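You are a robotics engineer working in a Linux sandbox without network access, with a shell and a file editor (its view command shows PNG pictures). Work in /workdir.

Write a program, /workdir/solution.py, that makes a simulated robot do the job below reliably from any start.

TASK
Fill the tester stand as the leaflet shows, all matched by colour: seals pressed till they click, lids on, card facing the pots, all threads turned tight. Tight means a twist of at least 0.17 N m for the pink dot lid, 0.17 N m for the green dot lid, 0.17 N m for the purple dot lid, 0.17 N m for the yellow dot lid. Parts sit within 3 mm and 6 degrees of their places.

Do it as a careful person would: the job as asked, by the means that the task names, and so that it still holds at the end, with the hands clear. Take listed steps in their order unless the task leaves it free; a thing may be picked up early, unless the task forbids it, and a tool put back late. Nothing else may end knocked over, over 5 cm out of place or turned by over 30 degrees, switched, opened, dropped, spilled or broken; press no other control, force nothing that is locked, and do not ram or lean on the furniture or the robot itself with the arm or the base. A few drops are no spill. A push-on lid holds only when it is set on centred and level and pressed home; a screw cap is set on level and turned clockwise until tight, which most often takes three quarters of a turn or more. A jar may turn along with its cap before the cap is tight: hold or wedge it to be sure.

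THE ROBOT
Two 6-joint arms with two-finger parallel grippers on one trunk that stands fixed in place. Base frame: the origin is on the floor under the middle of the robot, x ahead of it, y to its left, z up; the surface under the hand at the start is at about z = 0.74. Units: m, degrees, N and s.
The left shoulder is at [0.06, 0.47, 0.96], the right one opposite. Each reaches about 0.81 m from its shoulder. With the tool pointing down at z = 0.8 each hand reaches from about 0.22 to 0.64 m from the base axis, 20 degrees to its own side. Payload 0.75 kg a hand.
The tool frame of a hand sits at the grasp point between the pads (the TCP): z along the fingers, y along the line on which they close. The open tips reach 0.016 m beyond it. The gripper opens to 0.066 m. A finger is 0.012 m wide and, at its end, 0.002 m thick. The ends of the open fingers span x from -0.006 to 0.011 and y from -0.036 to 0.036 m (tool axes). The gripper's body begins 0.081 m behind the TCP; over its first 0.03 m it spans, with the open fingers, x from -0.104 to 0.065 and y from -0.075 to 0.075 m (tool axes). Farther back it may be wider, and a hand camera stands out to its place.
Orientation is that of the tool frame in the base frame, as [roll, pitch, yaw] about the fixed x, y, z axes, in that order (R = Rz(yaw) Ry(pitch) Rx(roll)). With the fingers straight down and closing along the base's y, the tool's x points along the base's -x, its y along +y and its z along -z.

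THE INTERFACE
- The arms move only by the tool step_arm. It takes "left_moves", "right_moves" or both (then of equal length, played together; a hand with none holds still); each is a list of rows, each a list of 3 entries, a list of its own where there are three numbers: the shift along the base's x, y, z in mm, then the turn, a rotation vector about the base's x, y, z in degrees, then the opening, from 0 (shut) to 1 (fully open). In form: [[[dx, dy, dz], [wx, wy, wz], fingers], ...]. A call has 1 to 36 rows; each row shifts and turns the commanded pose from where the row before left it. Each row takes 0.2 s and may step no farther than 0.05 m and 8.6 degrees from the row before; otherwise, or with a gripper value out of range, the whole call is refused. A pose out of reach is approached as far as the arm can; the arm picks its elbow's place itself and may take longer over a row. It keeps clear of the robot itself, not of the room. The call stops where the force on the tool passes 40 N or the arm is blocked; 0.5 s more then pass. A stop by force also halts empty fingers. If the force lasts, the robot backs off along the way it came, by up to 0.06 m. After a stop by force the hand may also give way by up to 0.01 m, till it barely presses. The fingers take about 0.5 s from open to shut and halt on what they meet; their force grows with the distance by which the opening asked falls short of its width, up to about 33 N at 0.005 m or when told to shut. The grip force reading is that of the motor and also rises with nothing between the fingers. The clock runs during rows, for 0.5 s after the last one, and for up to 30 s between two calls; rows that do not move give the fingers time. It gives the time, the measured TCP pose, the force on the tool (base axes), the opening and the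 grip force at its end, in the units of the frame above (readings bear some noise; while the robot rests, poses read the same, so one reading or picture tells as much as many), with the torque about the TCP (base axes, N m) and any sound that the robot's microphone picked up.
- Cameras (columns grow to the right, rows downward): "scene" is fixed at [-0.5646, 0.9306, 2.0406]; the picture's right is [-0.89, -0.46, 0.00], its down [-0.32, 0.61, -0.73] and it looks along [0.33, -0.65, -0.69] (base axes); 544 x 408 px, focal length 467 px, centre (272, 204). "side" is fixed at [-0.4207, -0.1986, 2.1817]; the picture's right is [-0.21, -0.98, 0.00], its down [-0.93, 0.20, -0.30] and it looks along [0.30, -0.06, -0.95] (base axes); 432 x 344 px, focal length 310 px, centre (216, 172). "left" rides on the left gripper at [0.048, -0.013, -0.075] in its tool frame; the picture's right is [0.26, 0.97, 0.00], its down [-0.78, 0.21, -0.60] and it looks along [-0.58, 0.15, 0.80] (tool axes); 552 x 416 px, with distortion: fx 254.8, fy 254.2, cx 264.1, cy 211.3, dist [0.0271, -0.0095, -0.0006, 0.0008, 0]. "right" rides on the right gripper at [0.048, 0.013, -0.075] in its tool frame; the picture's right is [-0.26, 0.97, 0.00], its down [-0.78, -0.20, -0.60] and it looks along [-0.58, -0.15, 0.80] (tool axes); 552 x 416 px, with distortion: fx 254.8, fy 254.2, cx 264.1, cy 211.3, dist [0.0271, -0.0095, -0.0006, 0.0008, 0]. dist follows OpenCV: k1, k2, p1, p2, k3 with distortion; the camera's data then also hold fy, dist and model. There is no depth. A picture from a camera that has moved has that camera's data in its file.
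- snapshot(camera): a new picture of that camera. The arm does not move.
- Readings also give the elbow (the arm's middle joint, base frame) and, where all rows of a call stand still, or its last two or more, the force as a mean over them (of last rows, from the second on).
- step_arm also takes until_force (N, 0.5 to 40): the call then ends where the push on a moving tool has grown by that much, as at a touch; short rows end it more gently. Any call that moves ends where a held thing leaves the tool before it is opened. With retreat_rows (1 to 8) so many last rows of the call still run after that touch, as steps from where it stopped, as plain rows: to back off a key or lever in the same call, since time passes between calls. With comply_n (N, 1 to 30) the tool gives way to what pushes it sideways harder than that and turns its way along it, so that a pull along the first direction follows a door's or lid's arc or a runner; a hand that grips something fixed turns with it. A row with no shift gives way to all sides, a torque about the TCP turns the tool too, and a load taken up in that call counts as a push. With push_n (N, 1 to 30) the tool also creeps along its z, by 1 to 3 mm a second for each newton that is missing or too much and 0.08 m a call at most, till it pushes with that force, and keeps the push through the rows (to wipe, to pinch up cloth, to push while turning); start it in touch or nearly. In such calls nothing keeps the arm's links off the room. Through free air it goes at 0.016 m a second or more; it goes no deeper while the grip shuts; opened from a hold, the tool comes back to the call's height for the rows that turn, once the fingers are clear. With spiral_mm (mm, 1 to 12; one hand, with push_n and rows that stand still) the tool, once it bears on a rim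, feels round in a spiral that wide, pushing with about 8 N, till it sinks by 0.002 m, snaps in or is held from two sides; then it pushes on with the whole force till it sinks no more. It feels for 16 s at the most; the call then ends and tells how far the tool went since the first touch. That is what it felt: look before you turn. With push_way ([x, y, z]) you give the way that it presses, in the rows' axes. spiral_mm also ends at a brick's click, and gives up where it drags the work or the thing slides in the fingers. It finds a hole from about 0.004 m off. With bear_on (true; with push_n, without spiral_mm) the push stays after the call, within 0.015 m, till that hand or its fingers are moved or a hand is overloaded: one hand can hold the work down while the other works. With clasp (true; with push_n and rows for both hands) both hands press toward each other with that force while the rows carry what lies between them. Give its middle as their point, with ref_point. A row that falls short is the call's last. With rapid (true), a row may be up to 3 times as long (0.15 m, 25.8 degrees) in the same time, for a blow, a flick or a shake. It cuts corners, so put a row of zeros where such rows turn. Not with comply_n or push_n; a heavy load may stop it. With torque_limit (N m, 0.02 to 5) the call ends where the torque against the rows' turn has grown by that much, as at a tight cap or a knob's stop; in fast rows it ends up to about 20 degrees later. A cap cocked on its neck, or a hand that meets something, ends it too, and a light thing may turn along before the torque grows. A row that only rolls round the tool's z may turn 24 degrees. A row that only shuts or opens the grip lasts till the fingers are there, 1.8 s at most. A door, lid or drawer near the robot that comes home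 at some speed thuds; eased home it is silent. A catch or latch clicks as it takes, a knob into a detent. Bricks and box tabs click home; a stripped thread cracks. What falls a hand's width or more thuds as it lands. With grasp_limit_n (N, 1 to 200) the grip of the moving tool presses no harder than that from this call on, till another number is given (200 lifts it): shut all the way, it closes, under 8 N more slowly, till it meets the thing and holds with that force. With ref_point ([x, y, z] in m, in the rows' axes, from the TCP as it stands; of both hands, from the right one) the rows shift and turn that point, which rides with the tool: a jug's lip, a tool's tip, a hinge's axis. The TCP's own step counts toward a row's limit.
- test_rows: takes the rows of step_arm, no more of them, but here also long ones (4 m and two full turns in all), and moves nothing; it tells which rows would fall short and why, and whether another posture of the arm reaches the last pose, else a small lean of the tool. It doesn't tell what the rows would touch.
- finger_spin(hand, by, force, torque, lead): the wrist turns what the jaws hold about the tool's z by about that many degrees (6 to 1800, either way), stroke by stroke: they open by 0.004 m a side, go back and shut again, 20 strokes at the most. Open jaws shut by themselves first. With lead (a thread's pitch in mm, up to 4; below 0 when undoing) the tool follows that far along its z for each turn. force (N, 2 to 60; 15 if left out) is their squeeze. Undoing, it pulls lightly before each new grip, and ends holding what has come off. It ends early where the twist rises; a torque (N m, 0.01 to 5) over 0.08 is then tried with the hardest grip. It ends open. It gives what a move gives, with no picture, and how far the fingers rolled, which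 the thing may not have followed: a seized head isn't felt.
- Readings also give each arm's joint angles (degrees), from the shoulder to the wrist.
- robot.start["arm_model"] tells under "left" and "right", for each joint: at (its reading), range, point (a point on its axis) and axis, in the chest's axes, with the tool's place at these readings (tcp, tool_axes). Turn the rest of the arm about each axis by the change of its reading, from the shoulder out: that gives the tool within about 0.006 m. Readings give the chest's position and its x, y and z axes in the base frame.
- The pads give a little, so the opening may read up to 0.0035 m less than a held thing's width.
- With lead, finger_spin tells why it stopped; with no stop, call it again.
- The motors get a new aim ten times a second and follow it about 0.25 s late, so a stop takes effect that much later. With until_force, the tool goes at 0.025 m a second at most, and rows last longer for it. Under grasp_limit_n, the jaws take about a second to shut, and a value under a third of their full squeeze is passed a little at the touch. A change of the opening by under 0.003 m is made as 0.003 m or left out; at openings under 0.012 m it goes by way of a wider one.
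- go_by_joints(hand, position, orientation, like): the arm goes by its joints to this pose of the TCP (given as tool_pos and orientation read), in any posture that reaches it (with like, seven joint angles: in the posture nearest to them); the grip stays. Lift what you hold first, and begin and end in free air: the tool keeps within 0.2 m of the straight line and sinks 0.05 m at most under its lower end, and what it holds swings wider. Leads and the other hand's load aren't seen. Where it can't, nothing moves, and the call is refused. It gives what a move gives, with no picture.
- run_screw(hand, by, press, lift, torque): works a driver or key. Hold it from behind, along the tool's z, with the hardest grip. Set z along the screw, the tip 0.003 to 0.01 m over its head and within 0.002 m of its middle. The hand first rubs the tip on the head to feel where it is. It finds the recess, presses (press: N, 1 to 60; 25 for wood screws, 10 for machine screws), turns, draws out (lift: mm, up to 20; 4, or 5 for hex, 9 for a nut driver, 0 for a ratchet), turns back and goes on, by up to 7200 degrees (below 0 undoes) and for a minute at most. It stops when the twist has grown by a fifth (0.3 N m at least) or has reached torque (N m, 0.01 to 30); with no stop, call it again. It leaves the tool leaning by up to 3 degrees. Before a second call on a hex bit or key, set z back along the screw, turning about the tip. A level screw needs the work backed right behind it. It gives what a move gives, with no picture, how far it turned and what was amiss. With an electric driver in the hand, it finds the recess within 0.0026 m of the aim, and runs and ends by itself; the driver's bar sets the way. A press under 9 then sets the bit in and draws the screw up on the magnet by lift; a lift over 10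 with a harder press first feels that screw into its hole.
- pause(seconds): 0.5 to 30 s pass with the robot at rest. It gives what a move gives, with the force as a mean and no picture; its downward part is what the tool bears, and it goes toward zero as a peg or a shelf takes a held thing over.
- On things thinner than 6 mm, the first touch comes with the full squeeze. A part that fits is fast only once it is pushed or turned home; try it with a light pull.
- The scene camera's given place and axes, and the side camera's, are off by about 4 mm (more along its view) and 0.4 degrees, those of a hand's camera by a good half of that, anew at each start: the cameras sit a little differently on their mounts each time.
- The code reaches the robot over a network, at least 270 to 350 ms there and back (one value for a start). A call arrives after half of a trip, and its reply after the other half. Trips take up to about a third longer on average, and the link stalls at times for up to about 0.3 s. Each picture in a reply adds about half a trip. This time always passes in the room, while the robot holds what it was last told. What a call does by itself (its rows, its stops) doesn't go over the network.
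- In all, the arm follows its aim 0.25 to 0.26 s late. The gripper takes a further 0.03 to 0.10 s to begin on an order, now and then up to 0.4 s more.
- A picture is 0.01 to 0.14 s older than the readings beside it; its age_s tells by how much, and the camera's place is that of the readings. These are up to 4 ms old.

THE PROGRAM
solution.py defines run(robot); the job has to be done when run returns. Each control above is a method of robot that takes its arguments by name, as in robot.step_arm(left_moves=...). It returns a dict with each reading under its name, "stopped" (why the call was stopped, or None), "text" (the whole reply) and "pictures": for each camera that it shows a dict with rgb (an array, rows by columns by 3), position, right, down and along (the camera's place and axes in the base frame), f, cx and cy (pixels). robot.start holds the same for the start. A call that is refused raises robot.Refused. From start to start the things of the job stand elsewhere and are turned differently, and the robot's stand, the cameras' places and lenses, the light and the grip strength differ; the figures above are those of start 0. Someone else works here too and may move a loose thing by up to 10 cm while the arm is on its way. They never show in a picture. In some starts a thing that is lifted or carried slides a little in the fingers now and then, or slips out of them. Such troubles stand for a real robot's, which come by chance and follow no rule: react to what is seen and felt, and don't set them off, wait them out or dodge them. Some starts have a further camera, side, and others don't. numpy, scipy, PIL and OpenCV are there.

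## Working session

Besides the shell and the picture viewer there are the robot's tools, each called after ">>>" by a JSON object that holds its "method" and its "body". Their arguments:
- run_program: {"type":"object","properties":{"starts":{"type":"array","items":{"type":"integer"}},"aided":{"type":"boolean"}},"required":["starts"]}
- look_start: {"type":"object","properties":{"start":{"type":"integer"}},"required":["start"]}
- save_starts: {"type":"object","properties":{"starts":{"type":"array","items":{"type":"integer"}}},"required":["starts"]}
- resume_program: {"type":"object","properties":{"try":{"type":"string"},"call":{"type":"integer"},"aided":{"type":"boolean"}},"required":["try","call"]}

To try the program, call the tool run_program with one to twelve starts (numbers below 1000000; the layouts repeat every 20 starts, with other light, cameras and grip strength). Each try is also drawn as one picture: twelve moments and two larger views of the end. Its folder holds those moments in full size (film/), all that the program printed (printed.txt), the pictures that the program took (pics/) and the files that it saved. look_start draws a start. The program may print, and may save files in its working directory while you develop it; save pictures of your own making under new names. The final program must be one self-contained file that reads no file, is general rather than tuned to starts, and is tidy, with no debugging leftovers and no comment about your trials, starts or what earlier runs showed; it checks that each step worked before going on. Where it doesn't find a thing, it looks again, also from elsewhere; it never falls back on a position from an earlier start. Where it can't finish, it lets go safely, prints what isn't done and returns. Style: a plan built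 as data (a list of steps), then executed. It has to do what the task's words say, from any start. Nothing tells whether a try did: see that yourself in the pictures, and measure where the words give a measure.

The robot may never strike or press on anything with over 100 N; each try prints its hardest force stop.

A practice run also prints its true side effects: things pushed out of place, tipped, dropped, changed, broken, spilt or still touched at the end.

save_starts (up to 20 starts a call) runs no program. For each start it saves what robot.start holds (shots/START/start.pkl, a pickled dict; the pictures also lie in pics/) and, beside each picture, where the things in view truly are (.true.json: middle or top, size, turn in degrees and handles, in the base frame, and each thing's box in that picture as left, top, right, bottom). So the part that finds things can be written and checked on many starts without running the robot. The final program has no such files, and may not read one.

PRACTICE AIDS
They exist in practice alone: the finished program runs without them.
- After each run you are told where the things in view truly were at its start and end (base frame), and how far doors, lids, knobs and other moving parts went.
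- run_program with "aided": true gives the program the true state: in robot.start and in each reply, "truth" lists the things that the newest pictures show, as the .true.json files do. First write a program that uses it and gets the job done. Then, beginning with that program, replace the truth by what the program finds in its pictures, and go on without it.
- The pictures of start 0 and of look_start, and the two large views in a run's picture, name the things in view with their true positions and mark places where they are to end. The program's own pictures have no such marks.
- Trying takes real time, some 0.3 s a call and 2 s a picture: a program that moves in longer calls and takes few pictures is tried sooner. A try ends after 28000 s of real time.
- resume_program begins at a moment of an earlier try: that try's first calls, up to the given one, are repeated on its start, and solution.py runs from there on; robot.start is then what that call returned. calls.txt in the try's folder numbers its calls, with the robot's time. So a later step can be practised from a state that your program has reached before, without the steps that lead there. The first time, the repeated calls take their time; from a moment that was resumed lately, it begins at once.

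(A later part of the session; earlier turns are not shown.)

```bash
cd /workdir/w; cat vis.py
```

```text
# ---------------------------------------------------------------- the things

TABLE, TRAY_FLOOR = 0.74, 0.744
COLOURS = ('pink', 'green', 'purple', 'yellow')
MATERIALS = COLOURS + ('wood', 'grey', 'dark', 'black', 'ground', 'vague')
WOOD, GREY, DARK, _, GROUND, VAGUE = range(len(COLOURS), len(MATERIALS))
CHROMA = np.array([[1, -1, 0], [1, 1, -2]]) / np.sqrt([[2], [6]])
HUES = np.array([[0.45, 0.17], [-0.42, 0.03], [0.18, -0.33], [0.2, 0.9],
                 [0.16, 0.4], [0.02, 0.05], [0.2, 0.35], [0.1, 0.2], [0.06, 0.17], [0, 0]])
BRIGHTNESS = np.array([0, 0, 0, 0, 0, 0, -0.45, -1.0, 0, 0])

DECK, WELL_FLOOR, RAIL_TOP, FILM = 0.0198, 0.0123, 0.0283, 1e-5
WELLS = {colour: np.array([(k - 1.5) * 0.074, -0.0074, WELL_FLOOR]) for k, colour in enumerate(COLOURS)}
SLOT, TAG_Y = np.array([0.0, 0.047, WELL_FLOOR]), -0.0445


class Solid:
    """An upright cylinder (a radius) or box (two half sizes). A hollow one is cut out of those listed before it."""

    def __init__(self, material, size, low, high, at=(0, 0), hollow=False):
        self.material, self.hollow = MATERIALS.index(material), hollow
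        self.radius = size if np.isscalar(size) else None
        self.centre = np.array([at[0], at[1], (low + high) / 2])
        self.half = np.r_[np.broadcast_to(size, 2), (high - low) / 2]

    def span(self, eye, rays):
        """How far along each ray it enters and leaves."""
        eye = eye - self.centre
        with np.errstate(all='ignore'):
            a, b = (-self.half - eye) / rays, (self.half - eye) / rays
            near, far = np.minimum(a, b).max(1), np.maximum(a, b).min(1)
            if self.radius:
                square, linear = (rays[:, :2] ** 2).sum(1), rays[:, :2] @ eye[:2]
                root = np.sqrt(linear ** 2 - square * (eye[:2] @ eye[:2] - self.radius ** 2))
                near, far = np.maximum(near, (-linear - root) / square), np.minimum(far, (-linear + root) / square)
        return near, far

    def outline(self, eye):
        """Pairs of neighbouring points along its edges, as seen from the eye."""
        if self.radius:
            def rim(degrees, z):
                return np.c_[self.radius * np.cos(np.radians(degrees)), self.radius * np.sin(np.radians(degrees)), z + 0 * degrees]
            towards = eye - self.centre
            side = np.degrees(np.arccos(min(self.radius / (norm(towards[:2]) + 1e-9), 1)))
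            ring = np.arange(0, 360, 6.0)
            pairs = [np.stack([rim(ring, z), rim(ring + 0.1, z)], 1) for z in (-self.half[2], self.half[2])]
            lines = [(rim(np.array([bearing(towards) + s]), 0)[0], 2) for s in (-side, side)]
        else:
            pairs = []
            lines = [(np.roll([0, a, b], axis) * self.half, axis) for axis in range(3) for a in (-1, 1) for b in (-1, 1)]
        for middle, axis in lines:
            count = int(min(self.half[axis] / 0.001, 20 + self.half[axis] / 0.006))
            steps = (2 * np.arange(count) + 1.0 - count) / max(count, 1) * self.half[axis]
            pairs.append(middle + (steps[:, None] + [0, 1e-4])[..., None] * np.eye(3)[axis])
        return np.concatenate(pairs) + self.centre

    def distance(self, points):
        d = np.abs(points - self.centre)
        d = np.c_[norm(d[:, :2], axis=1) - self.radius, d[:, 2] - self.half[2]] if self.radius else d - self.half
        return norm(np.maximum(d, 0), axis=1) + np.minimum(d.max(1), 0)


def solids_of(kind, colour):
    """The shape of a thing, above the middle of its underside."""
    if kind == 'pot':
        return [Solid(colour, 0.0241, 0.013, 0.03), Solid(colour, 0.0212, 0.03, 0.042), Solid('vague', 0.0241, 0, 0.013),
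                Solid(colour, 0.0188, 0.03, 0.042 + FILM, hollow=True), Solid('grey', 0.0188, 0.03, 0.0328)]
    if kind == 'seal':
        return [Solid(colour, 0.0209, 0.0047, 0.0063), Solid(colour, 0.0065, 0.0063, 0.016)]
    if kind == 'lid':
        return [Solid('grey', 0.0247, 0, 0.024), Solid(colour, 0.0168, 0.024, 0.024 + FILM)]
    if kind == 'card':
        return [Solid('dark', (0.075, 0.001), 0, 0.1), Solid('black', (0.075, FILM), 0.08, 0.1, (0, -0.001)),
                Solid('wood', (0.075, 0.001), 0.1, 0.1 + FILM)]
    solids = [Solid('wood', (0.15, 0.055), 0, DECK), Solid('dark', (0.15, 0.008), DECK, RAIL_TOP, SLOT)]
    for tag, well in WELLS.items():
        solids += [Solid(tag, (0.018, 0.006), DECK, DECK + FILM, (well[0], TAG_Y)),
                   Solid('dark', 0.025, WELL_FLOOR - FILM, DECK + FILM, well, hollow=True),
                   Solid('wood', 0.0251, WELL_FLOOR - 0.001, WELL_FLOOR, well)]
    return solids


class Thing:
    def __init__(self, kind, colour=None):
        self.kind, self.colour, self.solids = kind, colour, solids_of(kind, colour)
        self.name = f'{colour} {kind}' if colour else kind
        self.p, self.R = None, np.eye(3)

    def local(self, points):
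        return (points - self.p) @ self.R

    def world(self, points):
        return np.asarray(points) @ self.R.T + self.p

    @property
    def yaw(self):
        return bearing(self.R[:, 0])


def displace(things, shift, spin, pivot):
    for thing in things:
        thing.p, thing.R = spin @ (thing.p - pivot) + pivot + shift, spin @ thing.R


def materials_seen(things, eye, rays):
    """The material that each ray meets first; table or tray where it meets nothing."""
    nearest, seen = np.full(len(rays), np.inf), np.full(len(rays), GROUND)
    for thing in things:
        origin, ways = thing.local(eye), rays @ thing.R
        depth, material = np.full(len(rays), np.inf), seen.copy()
        for solid in thing.solids:
            near, far = solid.span(origin, ways)
            hit = (near <= depth) & (depth < far) if solid.hollow else (0 < near) & (near < far) & (near < depth)
            depth[hit], material[hit] = (far if solid.hollow else near)[hit], solid.material
        seen, nearest = np.where(depth < nearest, material, seen), np.minimum(depth, nearest)
    return seen


def contrast(a, b):
    """The step in log colour from material a to b: in hue beside a colour, in brightness beside a dark part."""
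    coloured = np.minimum(a, b) < WOOD
    steps = np.where(coloured[:, None], (HUES[b] - HUES[a]) @ CHROMA, (BRIGHTNESS[b] - BRIGHTNESS[a])[:, None])
    return steps * (np.maximum(a, b) < VAGUE)[:, None]


# ---------------------------------------------------------------- the hand cameras

def nominal_mount(hand):
    side = -1 if hand == 'left' else 1
    right, along = np.array([-side * 0.2561, 0.9666, 0]), np.array([-0.5769, -side * 0.1528, 0.8024])
    return np.array([0.048, side * 0.013, -0.075]), Rotation.from_matrix(np.c_[right, np.cross(along, right), along]).as_matrix()


def finger_edges(width):
    """Pairs of points on the fingers' outlines (tool axes), so ordered that the finger lies to their right in a picture."""
    pairs = []
    for s in (-1, 1):
        for a, b, count in (([0.01295, 0.01241, -0.00613], [0.00842, 0.00329, 0.01587], 14), ([0.0069, 0, 0.01587], [0.0004, 0, 0.01587], 8),
                            ([-0.00106, 0, 0.01587], [-0.01547, 0.00397, -0.02413], 16)):
            t = (np.arange(count)[:, None] + 0.5) / count + [0, -s * 1e-3]
            pairs.append((a + t[..., None] * np.subtract(b, a) + [0, width / 2, 0]) * [1, s, 1])
    return np.concatenate(pairs)


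class View:
    """A hand camera's picture, with the place of the camera and the part that the fingers hide."""

    def __init__(self, picture, p, R, mount, width):
        self.picture = picture
        self.rgb = cv2.GaussianBlur(picture['rgb'].astype(np.float32), (0, 0), 0.8) + 12
        self.log = np.log(cv2.GaussianBlur(self.rgb, (0, 0), 1.0))
        self.K = np.array([[picture['f'], 0, picture['cx']], [0, picture['fy'], picture['cy']], [0, 0, 1]])
        self.eye, self.axes = p + R @ mount[0], R @ mount[1]
        self.clear = np.ones(self.rgb.shape[:2], np.float32)
        finger = np.array([[0.0088, -0.0002, 0.0162], [-0.0013, -0.0002, 0.0162], [0.0088, 0.0036, 0.0162],
                           [0.025, 0.038, -0.046], [-0.034, 0.002, -0.075], [-0.02, 0.07, -0.075]])
        for s in (-1, 1) if width is not None else ():
            corners = self.pixels((finger + [0, width / 2, 0]) * [1, s, 1] @ R.T + p)
            cv2.fillConvexPoly(self.clear, cv2.convexHull(corners.astype(np.int32)), 0)
        self.clear = cv2.erode(self.clear, np.ones((5, 5)), borderValue=0)

    def pixels(self, points):
        c = (points - self.eye) @ self.axes
        x, y = (c[..., k] / np.maximum(c[..., 2], 0.002) for k in (0, 1))
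        k1, k2, p1, p2, k3 = self.picture['dist']
        r2 = np.minimum(x * x + y * y, 3)
        scale = 1 + r2 * (k1 + r2 * (k2 + r2 * k3))
        bent = np.stack([x * scale + 2 * p1 * x * y + p2 * (r2 + 2 * x * x), y * scale + p1 * (r2 + 2 * y * y) + 2 * p2 * x * y], -1)
        return np.clip(bent * self.K.diagonal()[:2] + self.K[:2, 2], -2e4, 2e4)

    def on_plane(self, pixel, z):
        ray = self.axes @ np.r_[cv2.undistortPoints(np.float64([[pixel]]), self.K, np.float64(self.picture['dist']))[0, 0], 1]
        return self.eye + ray * (z - self.eye[2]) / min(ray[2], -0.05)

    @staticmethod
    def sample(image, pixels):
        return cv2.remap(image, pixels.astype(np.float32), None, cv2.INTER_LINEAR)

    def normals(self, pairs):
        tangent = np.diff(self.pixels(pairs), axis=1)[:, 0]
        return tangent[:, ::-1] * [-1, 1] / (norm(tangent, axis=1, keepdims=True) + 1e-12)

    def edges(self, body, others):
        """Points on the body's edges that should show in the picture, their normals there and the colour step across them."""
        pairs = np.concatenate([thing.world(solid.outline(thing.local(self.eye))) for thing in body for solid in thing.solids])
        pairs = pairs[self.sample(self.clear, self.pixels(pairs[:, :1]))[:, 0] > 0.99] if len(pairs) else pairs
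        rays = pairs[:, 0] - self.eye
        across = np.cross(rays, pairs[:, 1] - pairs[:, 0])
        across *= (norm(rays, axis=1) / (norm(across, axis=1) + 1e-15) / self.K[0, 0])[:, None]
        seen = materials_seen(body + others, self.eye, np.concatenate([rays + across * k for k in (-1.5, -0.1, 0.1, 1.5)])).reshape(4, -1)
        steps = contrast(seen[1], seen[2])
        keep = (seen[0] == seen[1]) & (seen[2] == seen[3]) & steps.any(1)
        return pairs[keep, 0], self.normals(pairs[keep]), steps[keep]

    def search(self, points, normals, steps, reach):
        """Where each edge is met along its normal, and how strongly: 1 is the expected step."""
        along = np.arange(-reach - 2, reach + 2.1, 0.5)
        pixels = self.pixels(points)
        lines = pixels[:, None] + along[:, None] * normals[:, None]
        profile = self.sample(self.rgb, lines)
        profile = (profile / (profile.mean(1, keepdims=True) + 1e-6) * (steps / (steps ** 2).sum(1, keepdims=True))[:, None]).sum(2)
        clear = self.sample(self.clear, lines) > 0.99
        slope = 1.6 * (profile[:, 4:] - profile[:, :-4]) * (clear[:, 4:] & clear[:, :-4])
        before, peak, after, along = slope[:, :-2], slope[:, 1:-1], slope[:, 2:], along[3:-3]
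        peaks = np.maximum(peak, 0) * (peak >= before) * (peak > after)
        best = np.arange(len(points)), (np.sqrt(peaks) * np.exp(-0.5 * (along / reach) ** 2)).argmax(1)
        offset = along[best[1]] + np.clip(0.25 * (before - after)[best] / np.minimum((before - 2 * peak + after)[best], -1e-9), -0.5, 0.5)
        return pixels + offset[:, None] * normals, peaks[best]

    def slide(self, points, normals, steps, shifts):
        """The one of the shifts at which the edges fit the picture best."""
        some = slice(None, None, len(points) // 160 + 1)
        pixels, score = self.pixels(points[some] + shifts[:, None]), 0
        sides = [pixels + k * normals[some] for k in (-3, 3)]
        score = ((self.sample(self.log, sides[1]) - self.sample(self.log, sides[0])) * steps[some]).sum(2) / (steps[some] ** 2).sum(1)
        score = np.clip(score, -0.3, 0.6) * (self.sample(self.clear, sides[0]) * self.sample(self.clear, sides[1]) > 0.99)
        return shifts[score.sum(1).argmax()]

    def fit(self, model, pivot, freedom, reaches=(7, 4, 3, 3)):
        """Fits a rigid motion about the pivot to the edges that model(shift, spin) gives.

        The columns of freedom are the likely motions (m, degrees). Returns the motion and the share of edges found.
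        """
        x, support = np.zeros(freedom.shape[1]), 0.0
        for reach in reaches:
            motion = freedom @ x
            points, normals, steps = model(motion[:3], turn(motion[3:]))
            if len(points) < 12:
                return motion, 0.0
            found, strength = self.search(points, normals, steps, reach)
            pixels = self.pixels(points)
            miss = ((found - pixels) * normals).sum(1)
            slopes = np.array([((self.pixels(points + 1e-3 * (f[:3] + np.cross(np.radians(f[3:]), points - pivot))) - pixels) * normals).sum(1)
                               for f in freedom.T]).T / 1e-3
            change, tolerance = np.zeros_like(x), np.clip(0.001 * self.K[0, 0] / norm(points - self.eye, axis=1), 1.3, 2.2)
            for k in range(8):
                weight = np.clip(2.5 * strength - 0.25, 0, 1) / (1 + ((miss - slopes @ change) / np.maximum(reach * 0.8 ** k, tolerance)) ** 2) ** 2 / 4
                change = np.linalg.solve(slopes.T @ (slopes * weight[:, None]) + np.eye(len(x)), slopes.T @ (weight * miss) - x)
            x += change
            met = (strength > 0.2) & (np.abs(miss - slopes @ change) < tolerance)
            by_hue = steps.sum(1) ** 2 < 1e-6
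            support = min(met[group].sum() / max(group.sum(), 45) for group in (by_hue, ~by_hue) if group.mean() > 0.25)
        return freedom @ x, support

    def match(self, body, others, pivot, freedom, within=0.0):
        """Moves the body to where the picture shows it, searching so far over the table first. Returns as fit does."""
        if within:
            edges = self.edges(body, others)
            if len(edges[0]) < 12:
                return np.zeros(6), 0.0
            step = max(0.009 * norm(edges[0].mean(0) - self.eye), within / 20)
            grid = np.arange(-(within // step), within // step + 1) * step
            displace(body, self.slide(*edges, np.array([[x, y, 0] for x in grid for y in grid])), np.eye(3), pivot)
        start = [(thing.p, thing.R) for thing in body]

        def model(shift, spin):
            for thing, pose in zip(body, start):
                thing.p, thing.R = pose
            displace(body, shift, spin, pivot)
            return self.edges(body, others)

        motion, support = self.fit(model, pivot, freedom)
        model(motion[:3], turn(motion[3:]))
        return motion, support

    def rings(self, centre, *radii):
        """The log colours along level circles, as far as all of them are in sight."""
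        circle = np.array([rz(angle)[0] for angle in range(0, 360, 15)])
        pixels = self.pixels(centre + np.multiply.outer(radii, circle))
        return self.sample(self.log, pixels)[:, (self.sample(self.clear, pixels) > 0.99).all(0)]

    def shows_lid(self, lid):
        """Whether the coloured dot has a bright ring round it."""
        ring, dot = self.rings(lid.world(UP * 0.024), 0.0205, 0.012).mean(2)
        return (ring - dot > -0.08).sum() > len(ring) / 2

    def shows_seal(self, seal):
        """Whether the seal's colour covers the soap in the pot."""
        hue = HUES[MATERIALS.index(seal.colour)] - HUES[GREY]
        strength = (self.rings(seal.world(UP * 0.005), 0.008, 0.012, 0.016) @ CHROMA.T - HUES[GREY]) @ hue / (hue @ hue)
        return (strength > 0.45).sum() > 0.85 * max(strength.size, 36)

    def labels(self):
        """The nearest material by hue for each pixel, or -1 where it is hidden or too dark to tell."""
        label = norm((self.log @ CHROMA.T)[:, :, None] - HUES[:DARK], axis=3).argmin(2)
        return np.where((self.clear > 0) & (self.rgb.max(2) > 45), label, -1)

    def blobs(self, colour, z, least, most):
        """The middles of the patches of that colour whose size on the plane at z lies between the given widths."""
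        _, _, boxes, _ = cv2.connectedComponentsWithStats(np.uint8(self.labels() == MATERIALS.index(colour)))
        middles = []
        for left, top, wide, high, area in boxes[1:]:
            middle = self.on_plane((left + wide / 2 - 0.5, top + high / 2 - 0.5), z)
            if area > 15 and least < max(wide, high) * ((middle - self.eye) @ self.axes[:, 2]) / self.K[0, 0] < most:
                middles.append(middle)
        return middles
```

```bash
cd /workdir/w; sed -n 1,420p job.py
```

```text
# ---------------------------------------------------------------- the hands

TIP = np.array([0.0037, 0.0, 0.016])
PAD = np.array([0.0033, 0.0, 0.010])
CARRY_HEIGHT, FREE_HEIGHT = 0.85, 0.875


class Trouble(Exception):
    """A step has not worked this time."""


def attitude(heading, tilt=0.0, sideways=0.0):
    """Fingers down with the camera behind them, tipped out along the heading and then to its left."""
    return rz(heading) @ ry(-tilt) @ turn([sideways, 0, 0]) @ DOWN


def hand_points(width):
    """Points on the outside of the fingers and on the front of the gripper's body, in tool axes."""
    fingers = [[x, s * (width / 2 + y), 0.016 - back] for s in (-1, 1) for back in np.arange(0.001, 0.08, 0.008)
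               for x in (0.0085 + 0.21 * back, -0.001 - 0.36 * back) for y in (0, 0.0033 + 0.42 * back)]
    return np.array(fingers + [[x, y, -0.081] for x in np.linspace(-0.104, 0.065, 8) for y in np.linspace(-0.075, 0.075, 7)])


class Hand(Arm):
    """An arm with its camera, in true poses: it learns from its pictures how far the readings are off."""

    def __init__(self, robot, hand):
        super().__init__(robot, hand)
        self.mount, self.mount_shifts = nominal_mount(hand), []
        self.lean, self.roll, self.rise = np.zeros(3), 0.0, 0.0
        self.held, self.hold = None, None
        self.parked, self.idle_twists = False, []

    def radial(self, p):
        return bearing(p - SHOULDER[self.hand])

    def leaning(self, p):
        return turn(rz(self.radial(p)) @ self.lean)

    def pose(self):
        return self.p + UP * self.rise, self.leaning(self.p) @ self.R @ rz(self.roll)

    def reading(self, p, R):
        return p - UP * self.rise, self.leaning(p).T @ R @ rz(-self.roll)

    def reaches(self, p, R, spare=0.0):
        p, R = self.reading(p, R)
        if not 0.2 < norm(p - HAND * R[:, 2] - SHOULDER[self.hand]) < 0.595 - spare:
            return False
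        q = inverse(self.hand, p, R)
        return q[1] < 68.5 and abs(q[3]) < 110 and 20 < q[4] < 122 and abs(q[5]) < 165

    def go(self, p, R, step=0.04, **options):
        self.parked = False
        arrived = self.move(*self.reading(p, R), step, **options)
        self.carry()
        if not arrived and self.stopped:
            raise Trouble(f'the {self.hand} hand was {self.stopped}')

    def nudge(self, p, R):
        """Corrects the place sideways, by the wrist alone."""
        self.trim([self.reading(p, R)], (3, 4, 5))
        self.carry()

    def feel(self, points, R, push=0.0):
        """Goes through points close by, by the wrist and the shoulder's lift, and ends with a push downward."""
        self.trim([self.reading(p, R) for p in points], (1, 3, 4, 5), push=(0, 0, -push), learn=False)
        self.carry()

    def lower(self, p, R, rows, push):
        self.feel(np.linspace(self.pose()[0], p, rows + 1)[1:], R, push)

    def rise_to(self, z):
        p, R = self.pose()
        if p[2] < z - 0.004:
            self.go(at_height(p, z), R, 0.025, push=(0, 0, 0))

    def travel(self, p, R, **options):
        """Up to a free height, across, and down to the pose."""
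        if norm((p - self.pose()[0])[:2]) > 0.03:
            height = max(p[2] + 0.01, CARRY_HEIGHT if self.held else FREE_HEIGHT)
            self.rise_to(height)
            self.go(at_height(p, height), R, **options)
        self.go(p, R, 0.012, **options)

    def settle(self, p, R, way):
        """Arrives slowly along the way, which leaves the joints on a known side of their friction."""
        self.go(p - 0.012 * way, R, 0.012)
        self.go(p, R, 0.006)
        self.nudge(p, R)

    def roll_to(self, angle):
        """Rolls the wrist alone."""
        count = int(abs(angle - self.q[5]) / 22) + 1
        self.play([np.r_[self.q[:5], roll] for roll in np.linspace(self.q[5], angle, count + 1)[1:]], learn=False)
        if not self.push.any():
            self.idle_twists.append(self.twist)

    def park(self):
        if not self.parked:
            p, R = SHOULDER[self.hand] + [0.27, 0, 0.02], attitude(0)
            if self.command is None:
                self.start_at(p, R)
            else:
                self.rise_to(FREE_HEIGHT)
                self.go(p, R, 0.048, opening=None if self.held else 1.0)
            self.parked = True

    def take_hold(self, thing):
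        p, R = self.pose()
        self.held, self.hold = thing, ((thing.p - p) @ R, R.T @ thing.R)

    def still_holds(self):
        if self.held and self.width < 0.2 * GRIP[self.held.kind][2]:
            self.held.p, self.held.R = at_height(self.held.p, TRAY_FLOOR), rz(self.held.yaw)
            self.held = None
        return self.held is not None

    def carry(self):
        if self.held:
            p, R = self.pose()
            self.held.p, self.held.R = p + R @ self.hold[0], R @ self.hold[1]

    def look(self):
        picture = self.robot.snapshot(camera=self.hand)['pictures'][self.hand]
        if len(self.mount_shifts) < 3 and self.width > 0.065:
            self.find_mount(picture)
        return View(picture, *self.pose(), self.mount, self.width)

    def find_mount(self, picture):
        """Finds where the camera really sits from the outlines of the open fingers."""
        place, axes = nominal_mount(self.hand)
        view, pairs = View(picture, np.zeros(3), np.eye(3), (place, axes), None), finger_edges(self.width)
        normals, steps, grid = view.normals(pairs), np.full((len(pairs), 3), -0.6), np.arange(-8, 9) / 1000
        shift = view.slide(pairs[:, 0], normals, steps, np.array([[x, y, z] for x in grid for y in grid for z in grid[::2]]))
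        motion, support = view.fit(lambda more, _: (pairs[:, 0] + shift + more, normals, steps), np.zeros(3), np.eye(6)[:, :3] * 0.003)
        if support > 0.8:
            self.mount_shifts.append(shift + motion[:3])
            self.mount = (place - np.median(self.mount_shifts, axis=0), axes)

    def overlook(self, point, heading=None, distance=0.36, least_tilt=0):
        """Looks at a point from above, so that it shows just clear of the fingertips."""
        heading = self.radial(point) if heading is None else heading
        for tilt in range(least_tilt, 50, 5):
            R = attitude(heading, tilt)
            p = point - R @ (self.mount[0] + distance * np.array([-0.35, 0, 0.94]))
            if self.reaches(p, R, 0.01):
                self.rise_to(FREE_HEIGHT)
                self.go(p, R, 0.048, opening=1.0)
                return self.look()


# ---------------------------------------------------------------- the job

GRIP = {'pot': (0.024, 1.0, 0.048), 'seal': (0.0145, 0.5, 0.013), 'lid': (0.013, 1.0, 0.049), 'card': (0.088, 0.45, 0.002)}
KINDS = ('pot', 'seal', 'lid')
TIGHT = 0.17
SEAT = {'pot': (0.0, 0.008), 'seal': (0.038, 0.004), 'lid': (0.036, 0.007)}
PATCH = {'pot': (0.025, 0.03, 0.1), 'seal': (0.006, 0.028, 0.06), 'lid': (0.024, 0.022, 0.048)}
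STAND_YAW = -90.0
LOOSE, UNSETTLED = np.diag([0.005, 0.005, 0.003, 0, 0, 0]), np.diag([0.003, 0.003, 0.003, 4, 4, 0])
LEANING = np.diag([0.005, 0.005, 0.002, 1, 2, 3])
SPOTS = np.array([[0.48, 0.0], [0.42, 0.28], [0.42, -0.28], [0.34, 0.0], [0.54, 0.26], [0.54, -0.26], [0.6, 0.0],
                  [0.34, 0.2], [0.34, -0.2], [0.4, 0.42], [0.4, -0.42], [0.5, 0.13], [0.5, -0.13]])


class Job:
    def __init__(self, robot):
        self.hands = [Hand(robot, name) for name in SHOULDER]
        self.stand, self.card = Thing('stand'), Thing('card')
        self.parts = {(kind, colour): Thing(kind, colour) for kind in KINDS for colour in COLOURS}
        self.seated, self.survey_views, self.berth = [], [], None

    def use(self, hand):
        for other in self.hands:
            if other is not hand or hand.command is None:
                other.park()
        return hand

    def nearest_hand(self, p, hands=None):
        return min(hands or self.hands, key=lambda hand: norm(p[:2] - SHOULDER[hand.hand][:2]))

    def others(self, *but):
        return [thing for thing in (self.stand, self.card, *self.parts.values()) if thing.p is not None and thing not in but]

    # ------------------------------------------------------------ seeing

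    def body(self, thing):
        return [thing] + (self.seated if thing is self.stand else [])

    def locate(self, view, thing, freedom, within=0.0, seeds=None, pivot=None, enough=0.55, ample=0.75):
        """Fits the thing to the picture from each seed pose and keeps the best fit, if it is good enough."""
        body = self.body(thing)
        best = (enough, None, [(part.p, part.R) for part in body])
        for p, R in [(thing.p, thing.R)] if seeds is None else seeds:
            if thing.p is not None:
                displace(body[1:], p - thing.p, R @ thing.R.T, thing.p)
            thing.p, thing.R = p, R
            motion, support = view.match(body, self.others(*body), p if pivot is None else pivot, freedom, within)
            if support > best[0]:
                best = (support, motion, [(part.p, part.R) for part in body])
            if support > ample:
                break
        for part, pose in zip(body, best[2]):
            part.p, part.R = pose
        return best[1]

    @staticmethod
    def kind_at(view, colour, pixel):
        """Which kind of loose thing fits a patch of colour best."""
        def score(kind):
            thing = Thing(kind, colour)
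            thing.p = at_height(view.on_plane(pixel, TRAY_FLOOR + PATCH[kind][0]), TRAY_FLOOR)
            return view.match([thing], [], thing.p, LOOSE, 0.02)[1] * (kind != 'lid' or view.shows_lid(thing))
        return max(KINDS, key=score)

    def seeds(self, view, thing):
        """Poses from which to fit a thing: where it was last seen, and where patches of its colours suggest."""
        last = thing.p
        if last is not None:
            yield last, thing.R
        if thing is self.stand:
            tags = [(well[0], tag) for colour, well in WELLS.items() for tag in view.blobs(colour, TABLE + DECK, 0.015, 0.05)]
            for (x, a), (x2, b) in itertools.combinations(tags, 2):
                if x2 > x and abs(norm(b - a) - (x2 - x)) < 0.012:
                    R = rz(bearing(b - a))
                    yield (a + b) / 2 - R @ [(x + x2) / 2, TAG_Y, DECK], R
        elif thing is self.card:
            yield from ((at_height(self.whereabouts(thing) if last is None else last, TRAY_FLOOR), rz(STAND_YAW + yaw)) for yaw in (0, -8, 8, -16, 16))
        else:
            height, least, most = PATCH[thing.kind]
            for p in view.blobs(thing.colour, TRAY_FLOOR + height, least, most):
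                if min(norm((p - shoulder)[:2]) for shoulder in SHOULDER.values()) < 0.7:
                    if self.kind_at(view, thing.colour, view.pixels(p)) == thing.kind:
                        yield at_height(p, TRAY_FLOOR), np.eye(3)

    def whereabouts(self, thing):
        """Where a thing was last seen, or else where things of its kind are likely to be."""
        if thing.p is not None:
            return thing.p[:2]
        if thing is self.card:
            return np.median([self.parts['pot', colour].p[:2] for colour in COLOURS], axis=0) + [0.11, 0]
        return SPOTS[0 if thing is self.stand else 1 if thing.kind == 'pot' else 2]

    def see(self, hand, view, thing):
        """Finds the thing in the picture. The stand also tells how the hand really leans and how high it is."""
        if thing is self.card:
            return any(self.locate(view, thing, LEANING, within, self.seeds(view, thing), enough=0.62) is not None for within in (0.02, 0.1))
        if thing is not self.stand:
            return self.locate(view, thing, LOOSE, 0.02, self.seeds(view, thing)) is not None
        p = hand.pose()[0]
        if self.locate(view, thing, np.diag([0.01, 0.01, 0.003, 1.5, 1.5, 4]), 0.02, self.seeds(view, thing), p) is None:
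            return False
        level = rz(thing.yaw) @ thing.R.T
        drop = UP * (TABLE - (level @ (thing.p - p) + p)[2])
        displace(self.body(thing), drop, level, p)
        view.eye, view.axes = level @ (view.eye - p) + p + drop, level @ view.axes
        hand.lean, hand.rise = hand.lean + rz(-hand.radial(p)) @ rotvec(level), hand.rise + drop[2]
        hand.carry()
        return True

    def find(self, thing, hand=None):
        """Looks for a thing where it was last seen, then all over the table."""
        around = self.whereabouts(thing)
        for spot in [around] + [spot for spot in sorted(SPOTS, key=lambda spot: norm(spot - around)) if norm(spot - around) > 0.02]:
            free = [other for other in self.hands if not other.held]
            looker = self.use(hand if hand in free else self.nearest_hand(spot, free))
            view = looker.overlook(at_height(spot, TABLE), least_tilt=20 * (thing is self.card))
            if view and self.see(looker, view, thing):
                return view
        raise Trouble(f'the {thing.name} is nowhere to be seen')

    def survey(self):
        for hand in self.hands:
            self.find(self.stand, hand)
            self.find_roll(hand)
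            self.survey_views.append(hand.overlook(np.array([0.33, SHOULDER[hand.hand][1] / 6, TABLE]), 0, 0.4))
            wanted = [thing for (kind, _), thing in self.parts.items() if (kind == 'pot') == (hand.hand == 'left')]
            while wanted:
                view = self.find(wanted.pop(0), hand)
                self.survey_views.append(view)
                wanted = [thing for thing in wanted if not self.see(hand, view, thing)]
            if self.card.p is None:
                self.find(self.card, hand)

    def find_roll(self, hand):
        """Finds how far the hand is turned from its reading, by how the stand moves between two pictures."""
        heading, middle, sights = hand.radial(self.stand.p), self.stand.p, []
        for side in (0.08, -0.08, 0.04, -0.04):
            view = hand.overlook(middle + rz(heading) @ [0, side, 0], heading, 0.33)
            if view and self.see(hand, view, self.stand):
                sights.append((hand.pose()[0], self.stand.p))
                moved, slipped = np.subtract(sights[-1], sights[0])
                if norm(moved) > 0.07 and norm(slipped) < 0.17 * norm(moved):
                    error = wrap(bearing(moved) - bearing(moved - slipped))
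                    hand.roll -= error
                    displace([self.stand], 0, rz(error), hand.pose()[0])
                    return
        raise Trouble('the stand could not be sighted from two places')

    # ------------------------------------------------------------ the stand

    def free_table(self, grid):
        """Which points of the table the survey showed as bare wood or under the stand."""
        votes = 0
        for view in self.survey_views:
            warmth, brightness = view.log @ CHROMA[1], view.log.mean(2)
            bright = (view.clear > 0) & (brightness > np.percentile(brightness[view.clear > 0], 75) - 0.55)
            wood = bright & (np.abs(warmth - np.percentile(warmth[bright], 60) - 0.02) < 0.12)
            votes = votes + view.sample(np.float32(np.where(wood, 1.0, -0.9) * view.clear), view.pixels(grid))
        return (votes > 0) | (np.abs(self.stand.local(grid)[..., :2]) < [0.158, 0.065]).all(-1)

    def choose_berth(self):
        """The free place for the stand from which the wells are least far for both arms."""
        cell = 0.004
        grid = np.stack(np.meshgrid(np.arange(0.16, 0.7, cell), np.arange(-0.36, 0.36, cell), [TABLE], indexing='ij'), -1)[:, :, 0]
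        taken = np.float32(~self.free_table(grid))
        crowding = sum(cv2.blur(taken, (int(long / cell) | 1, int(wide / cell) | 1)) for long, wide in ((0.305, 0.105), (0.33, 0.11)))
        far = np.max([norm(grid + rz(STAND_YAW) @ well - shoulder, axis=2) for well in WELLS.values() for shoulder in SHOULDER.values()], axis=0)
        return grid.reshape(-1, 3)[(far + 0.8 * crowding).argmin()]

    def stand_route(self):
        """Poses (place, yaw) by which the stand comes to its berth; it turns in the middle between the trays."""
        p, yaw = self.stand.p, self.stand.yaw
        change = wrap(STAND_YAW - yaw)
        turning_place = self.berth + [0.085, 0, 0]
        corners = [(p, yaw)] + [(turning_place, yaw), (turning_place, yaw + 0.8 * change)] * int(abs(change) > 20) + [(self.berth, yaw + change)]
        route = [(p, yaw)]
        for (a, first), (b, last) in zip(corners, corners[1:]):
            count = int(max(norm(b - a) / 0.008, abs(last - first) / 4)) + 1
            route += [(a + (b - a) * k / count, first + (last - first) * k / count) for k in range(1, count + 1)]
        return route

    @staticmethod
    def stand_grip(place, yaw, along, facing, tilt, sideways):
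        """The pose of fingers that hold the wood between two wells."""
        R = attitude(yaw + facing, tilt, sideways)
        depth = 0.005 * np.sin(np.radians(tilt)) + 0.012 * abs(np.sin(np.radians(sideways)))
        return place + rz(yaw) @ [along, WELLS['pink'][1], WELL_FLOOR + depth] - R @ TIP, R

    def bring_stand(self):
        if self.berth is None:
            self.berth = self.choose_berth()
        for _ in range(8):
            if norm(self.stand.p - self.berth) < 0.012 and abs(wrap(self.stand.yaw - STAND_YAW)) < 5:
                return
            self.drag_stand()
        raise Trouble('the stand does not come within reach')

    def drag_stand(self):
        def way(hand, grip):
            poses = (self.stand_grip(*pose, *grip) for pose in self.stand_route())
            return list(itertools.takewhile(lambda pose: hand.reaches(*pose), poses))

        def merit(choice):
            hand, (along, _, tilt, sideways) = choice
            poses = way(*choice)
            if not poses or not hand.reaches(poses[0][0] - 0.045 * poses[0][1][:, 2], poses[0][1], 0.004):
                return -np.inf
            room = min(self.clearance(*pose, 0.05, self.stand) for pose in poses[::4])
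            return len(poses) - (tilt / 12) ** 2 - abs(sideways) / 3 - abs(along) * 50 - 2000 * max(0, 0.01 - room)

        hand, grip = max(itertools.product(self.hands, itertools.product((0, -0.074, 0.074), (90, -90), range(0, 41, 10), (0, 8, -8))), key=merit)
        if merit((hand, grip)) == -np.inf:
            raise Trouble('no hand reaches the stand')

        def pose():
            return self.stand_grip(self.stand.p, self.stand.yaw, *grip)

        self.approach(self.use(hand), self.stand, pose, 0.75)
        hand.settle(*pose(), pose()[1][:, 2])
        hand.go(*pose(), push=(0, 0, -4))
        self.close(hand, 0.0235)
        poses = way(hand, grip) or [pose()]
        p, R = poses[-1]
        if hand.play([inverse(hand.hand, *hand.reading(*pose)) for pose in poses]):
            hand.go(p + 0.7 * at_height(p - hand.pose()[0], 0), R, 0.005)
        hand.play([hand.q], push=(0, 0, 0), learn=False)
        self.stand.p = at_height(hand.pose()[0], TABLE)
        hand.grip(0.7)
        self.find(self.stand, hand)

    # ------------------------------------------------------------ gripping

    def clearance(self, p, R, width, *but):
        points = hand_points(width) @ R.T + p
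        near = [thing for thing in self.others(*but) if norm(thing.p - p) < 0.25]
        return min([solid.distance(thing.local(points)).min() for thing in near for solid in thing.solids[:2]], default=1.0)

    def approach(self, hand, thing, pose, opening, back=0.045, aside=0.0):
        """Hovers before the pose until a picture from there confirms it."""
        for _ in range(3):
            p, R = pose()
            hover = p - back * R[:, 2]
            if not hand.reaches(hover, R, -0.008):
                break
            hand.travel(hover + aside * R[:, 1], R, opening=opening)
            if not self.see(hand, hand.look(), thing):
                self.find(thing)
                break
            moved = norm(pose()[0] - p)
            if moved < 0.008:
                return
            if moved > 0.025:
                break
        raise Trouble(f'the {thing.name} is not where it was')

    @staticmethod
    def close(hand, width):
        if not max(width - 0.004, 0.0004) < hand.grip(0.0) < width + 0.004:
            raise Trouble('the fingers closed on the wrong width')

    def grasp(self, hand, thing, pose, aside=0.0):
        _, opening, width = GRIP[thing.kind]
        self.approach(self.use(hand), thing, pose, opening, aside=aside)
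        p, R = pose()
        if aside:
            hand.go(p - 0.04 * R[:, 2], R, 0.015)
```

```bash
cd /workdir/w; sed -n 420,700p job.py
```

```text
            hand.go(p - 0.04 * R[:, 2], R, 0.015)
        hand.settle(p, R, R[:, 2])
        self.close(hand, width)
        p, R = hand.pose()
        upright = thing.R[:, 2] - R[:, 1] * (R[:, 1] @ thing.R[:, 2])
        sideways = R[:, 1] * np.sign(R[:, 1] @ thing.R[:, 1] + 1e-9)
        thing.R = np.c_[np.cross(sideways, upright / norm(upright)), sideways, upright / norm(upright)]
        thing.p = thing.p - R[:, 1] * (R[:, 1] @ (thing.p - p))
        hand.take_hold(thing)
        hand.go(p + UP * (0.03 if thing is self.card else 0.02), R, 0.01)
        self.see_held(hand, hand.look())

    def see_held(self, hand, view):
        """Finds how the held thing sits in the fingers, where it may have slid."""
        thing, (p, R) = hand.held, hand.pose()
        if not hand.still_holds():
            raise Trouble(f'the {thing.name} slipped out')
        freedom = np.kron(np.eye(2), R) * [0.002, 0.0004, 0.002, 0.5, 2.5, 0.5 * (thing is self.card)]
        seeds = [(thing.p - UP * down + R[:, 0] * along, thing.R) for down in (0, 0.004, 0.008) for along in (0, -0.004, 0.004)]
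        if self.locate(view, thing, freedom, seeds=seeds, pivot=p + R @ PAD, enough=0.5, ample=0.6) is not None:
            hand.take_hold(thing)

    def sight(self, hand):
        """Looks at the stand with a thing in the hand."""
        view, before = hand.look(), self.stand.world(list(WELLS.values()))
        seen = self.see(hand, view, self.stand)
        self.see_held(hand, view)
        if not seen:
            self.find(self.stand)
        if not seen or norm(self.stand.world(list(WELLS.values())) - before, axis=1).max() > 0.025:
            raise Trouble('the stand is not where it was')

    def line_up(self, hand, pose, tolerance):
        """Comes down to a pose just above the stand, and corrects it by pictures."""
        p, R = pose()
        hand.go(p + UP * 0.008, R, 0.012)
        hand.go(p, R, 0.006)
        for _ in range(4):
            self.sight(hand)
            miss = norm((pose()[0] - hand.pose()[0])[:2])
            hand.nudge(*pose())
            if miss < tolerance:
                break

    def let_go(self, hand, opening):
        hand.play([hand.q], push=(0, 0, 0), learn=False)
        hand.held = None
        hand.grip(opening)

    def recover(self):
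        """Draws the hands up after a trouble. What is carried stays in the hand."""
        for hand in self.hands:
            if not hand.parked and hand.command:
                if not hand.still_holds():
                    self.let_go(hand, max(hand.opening, min(1.0, hand.width / 0.066 + 0.2)))
                hand.rise_to(FREE_HEIGHT)

    # ------------------------------------------------------------ pots, seals and lids

    def seat_of(self, thing):
        return self.stand.world(WELLS[thing.colour] + UP * SEAT[thing.kind][0])

    def choose_heading(self, hand, tilt, thing, base, preferred, *ignored):
        """The cost and the heading of the best grip on a round thing that stands at the base."""
        height, opening, _ = GRIP[thing.kind]
        options = [(np.inf, 0)]
        for heading in hand.radial(base) + np.arange(-80, 81, 10):
            R = attitude(heading, tilt)
            p = base + UP * height - R @ PAD
            if hand.reaches(p, R, 0.004) and hand.reaches(at_height(p, CARRY_HEIGHT), R, 0.004):
                room = self.clearance(p, R, 0.066 * opening, *ignored)
                options.append((abs(wrap(heading - preferred)) / 40 + 1000 * max(0, 0.003 - room), heading))
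        return min(options)

    def seat_heading(self, hand, tilt, thing):
        own = [self.parts[kind, thing.colour] for kind in KINDS]
        return self.choose_heading(hand, tilt, thing, self.seat_of(thing), self.stand.yaw + 90, *own)

    def pick_up(self, thing):
        """Takes a round thing with the hand and the tilt with which it can also be set on its seat."""
        choices = []
        for hand, tilt in itertools.product(self.hands, range(0, 46, 3)):
            put = self.seat_heading(hand, tilt, thing)
            take = self.choose_heading(hand, tilt, thing, thing.p, hand.radial(thing.p), thing) if put[0] < np.inf else put
            choices.append((tilt / 6 + take[0] + put[0], hand, tilt, take[1]))
        cost, hand, tilt, heading = min(choices, key=lambda choice: choice[0])
        if cost == np.inf:
            raise Trouble(f'no hand reaches both the {thing.name} and its place')
        R = attitude(heading, tilt)
        self.grasp(hand, thing, lambda: (thing.world(UP * GRIP[thing.kind][0]) - R @ PAD, R))
        return hand

    def holder(self, thing):
        return next((self.use(hand) for hand in self.hands if hand.held is thing), None)

    def set_on(self, kind, colour):
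        thing, opening = self.parts[kind, colour], GRIP[kind][1]
        hand = self.holder(thing) or self.pick_up(thing)
        tilt = np.degrees(np.arcsin(-hand.hold[1][0, 2]))
        cost, heading = self.seat_heading(hand, tilt, thing)
        heading = heading if cost < np.inf else hand.radial(self.seat_of(thing))

        def pose(above):
            R = attitude(heading, tilt)
            R = turn(np.degrees(np.cross(R @ hand.hold[1][:, 2], UP))) @ R
            return self.seat_of(thing) + UP * above - R @ hand.hold[0], R

        hand.travel(*pose(CARRY_HEIGHT - 0.01 - pose(0)[0][2]))
        self.sight(hand)
        entry = SEAT[kind][1] + 0.004
        self.line_up(hand, lambda: pose(entry), 0.0015)
        p, R = pose(0)
        hand.lower(p, R, 4, 2)
        for radius in (0.002, 0.004):
            if hand.pose()[0][2] - p[2] > 0.003:
                hand.feel([p + rz(angle) @ [radius, 0, 0] for angle in range(0, 360, 45)] + [p], R, 3)
        self.let_go(hand, min(opening, 0.93))
        hand.go(hand.pose()[0] + UP * 0.045, hand.pose()[1], 0.015)
        self.check_seat(hand, thing)

    def check_seat(self, hand, thing):
        """Looks whether a thing sits on its seat; if so, it rides on the stand from then on."""
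        thing.p, thing.R = self.seat_of(thing), np.eye(3)
        self.seated.append(thing)
        view = hand.look()
        seen = self.see(hand, view, self.stand)
        self.seated.remove(thing)
        seat = thing.p
        if thing.kind == 'seal':
            seen = seen and view.shows_seal(thing)
        else:
            seeds = [(seat + UP * up, thing.R) for up in (0, 0.004, 0.008)]
            seen = seen and self.locate(view, thing, UNSETTLED, 0.008, seeds, enough=0.45, ample=0.6) is not None
        if not seen or norm((thing.p - seat)[:2]) > 0.003 or thing.p[2] - seat[2] > 0.004:
            raise Trouble(f'the {thing.name} does not sit right')
        thing.p, thing.R = seat, np.eye(3)
        self.seated.append(thing)

    def bear_on(self, hand, thing, height, opening):
        """Sets the tips of the parted fingers on top of a seated thing."""
        R = attitude(self.stand.yaw + 90)

        def pose():
            return thing.p + UP * (height + 0.002) - R @ TIP, R

        self.approach(hand, self.stand, pose, opening, 0.035)
        hand.settle(*pose(), -UP)
        hand.lower(pose()[0] - UP * 0.002, R, 2, 8)

    def press_seal(self, colour):
        seal = self.parts['seal', colour]
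        hand = self.use(self.nearest_hand(seal.p))
        self.bear_on(hand, seal, 0.0063, 0.35)
        hand.sounds, q = '', hand.q
        for force in (26, 34, 41, 47):
            if 'snap' in hand.sounds or not hand.play([q] * 3, push=(0, 0, -force)):
                break
        hand.play([hand.q] * 3, push=(0, 0, 0), learn=False)
        hand.rise_to(0.84)
        if 'snap' not in hand.sounds:
            raise Trouble(f'the {seal.name} did not click')
        seal.p = self.seat_of(seal) - UP * 0.002

    def screw_on(self, colour):
        lid = self.parts['lid', colour]
        hand = self.use(self.nearest_hand(lid.p))
        self.run_down(hand, lid)
        self.tighten(hand, lid)

    def run_down(self, hand, lid):
        """Runs the lid down its thread, in two strokes of the wrist."""
        def pose(heading=self.stand.yaw + 90):
            R = attitude(heading)
            return lid.p + UP * 0.011 - R @ [0.0005, 0, PAD[2]], R

        self.approach(hand, self.stand, pose, 0.93, 0.04)
        p, R = pose(hand.radial(lid.p) + 155)
        hand.roll_to(-155)
        hand.settle(p, R, -UP)
        for stroke in range(2):
            if stroke:
                hand.roll_to(-155)
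                hand.nudge(p, R)
            self.close(hand, GRIP['lid'][2])
            hand.play([hand.q] * 2, push=(0, 0, -10))
            hand.roll_to(155)
            self.let_go(hand, 0.93)
        hand.rise_to(0.84)
        hand.roll_to(0)
        lid.p = self.seat_of(lid) - UP * 0.004

    def tighten(self, hand, lid):
        """Twists the lid under a firm push, which wedges the pot in its well, till the twist is felt."""
        self.bear_on(hand, lid, 0.024, 0.58)
        middle, R = hand.p + hand.R @ TIP, hand.R
        path = [inverse(hand.hand, middle - rz(-angle) @ R @ TIP, rz(-angle) @ R) for angle in range(0, 101, 4)]
        force, twists = 33, []
        hand.play(path[:1] * 3, push=(0, 0, -force))
        for first in range(1, len(path), 5):
            force += np.clip(35.5 - hand.force, -4, 4)
            if hand.stopped or not hand.play(path[first:first + 5], push=(0, 0, -force)):
                break
            twists.append(hand.twist - np.median(hand.idle_twists))
            if len(twists) >= 3 and np.mean(twists[-2:]) > 1.35 * TIGHT:
                break
        hand.play([hand.q] * 3, push=(0, 0, 0), learn=False)
        hand.rise_to(0.84)
        self.twists = twists
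        if len(twists) < 2 or np.mean(sorted(twists)[-2:]) < 1.15 * TIGHT:
            raise Trouble(f'the {lid.name} is not tight')

    # ------------------------------------------------------------ the card

    def pick_up_card(self):
        """Pinches the top of the card near the end that the camera sees."""
        card = self.card
        hand, pinch = self.hands[0], np.array([-0.045, 0, GRIP['card'][0]])

        def grip(p, R, tilt):
            return p + R @ pinch - R @ attitude(0, tilt) @ PAD, R @ attitude(0, tilt)

        places = [(card.p + UP * 0.04, card.R), (self.stand.world(SLOT) + UP * 0.07, self.stand.R)]
        tilt = next((tilt for tilt in range(6, 37, 3) if all(hand.reaches(*grip(*place, tilt), 0.006) for place in places)), 36)
        self.grasp(hand, card, lambda: grip(card.p, card.R, tilt), aside=-0.05)
        return hand

    def insert_card(self):
        card, corner = self.card, np.array([-0.075, 0, 0])
        hand = self.holder(card) or self.pick_up_card()

        def pose(inside, above, slant):
            """The card's near corner so far inside the slot's end and above its floor, with the far corner raised."""
            R = self.stand.R @ ry(-slant)
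            p = self.stand.world(SLOT + corner + [inside, 0, above]) - R @ corner
            return p - R @ hand.hold[1].T @ hand.hold[0], R @ hand.hold[1].T

        def height(point):
            return self.stand.local(card.world(point))[2] - SLOT[2]

        rim = RAIL_TOP - SLOT[2]
        hand.rise_to(pose(0, 0.072, 0)[0][2])
        hand.travel(*pose(0.007, 0.06, 5))
        self.sight(hand)
        self.line_up(hand, lambda: pose(0.007, rim + 0.004, 5), 0.001)
        p, R = pose(0.007, rim, 5)
        sways = [0, 0, 1.5, -1.5, 2, -2, 1, 0, 0, 0]
        hand.feel([p + (R[:, 1] * sway - UP * down) / 1000 for down, sway in enumerate(sways, -2)], R)
        self.sight(hand)
        if height(corner) > rim - 0.004:
            raise Trouble('the card misses the slot')
        hand.go(*pose(-0.002, rim - 0.008, 5), 0.003, learn=False)
        hand.go(*pose(-0.002, 0, 0), 0.002, push=(0, 0, -2))
        self.sight(hand)
        if max(height(corner), height(-corner)) > rim - 0.006:
            raise Trouble('the card sticks in the slot')
        self.let_go(hand, GRIP['card'][1])
        hand.go(hand.pose()[0] + UP * 0.04, hand.pose()[1], 0.01)
        self.check_card(hand)

    def check_card(self, hand):
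        card, slot = self.card, self.stand.world(SLOT)
        for heading in (self.stand.yaw + 90, self.stand.yaw + 70, None):
            view = hand.overlook(slot, heading, 0.3)
            if view and self.see(hand, view, self.stand):
                card.p, card.R = self.stand.world(SLOT), self.stand.R
                if self.see(hand, view, card):
                    off, askew = self.stand.local(card.p) - SLOT, rotvec(self.stand.R.T @ card.R)
                    self.twists = off, askew
                    if (np.abs(off) < [0.004, 0.006, 0.007]).all() and (np.abs(askew) < [7, 3, 3]).all():
                        return
        self.find(card)
        raise Trouble('the card does not sit right')
```

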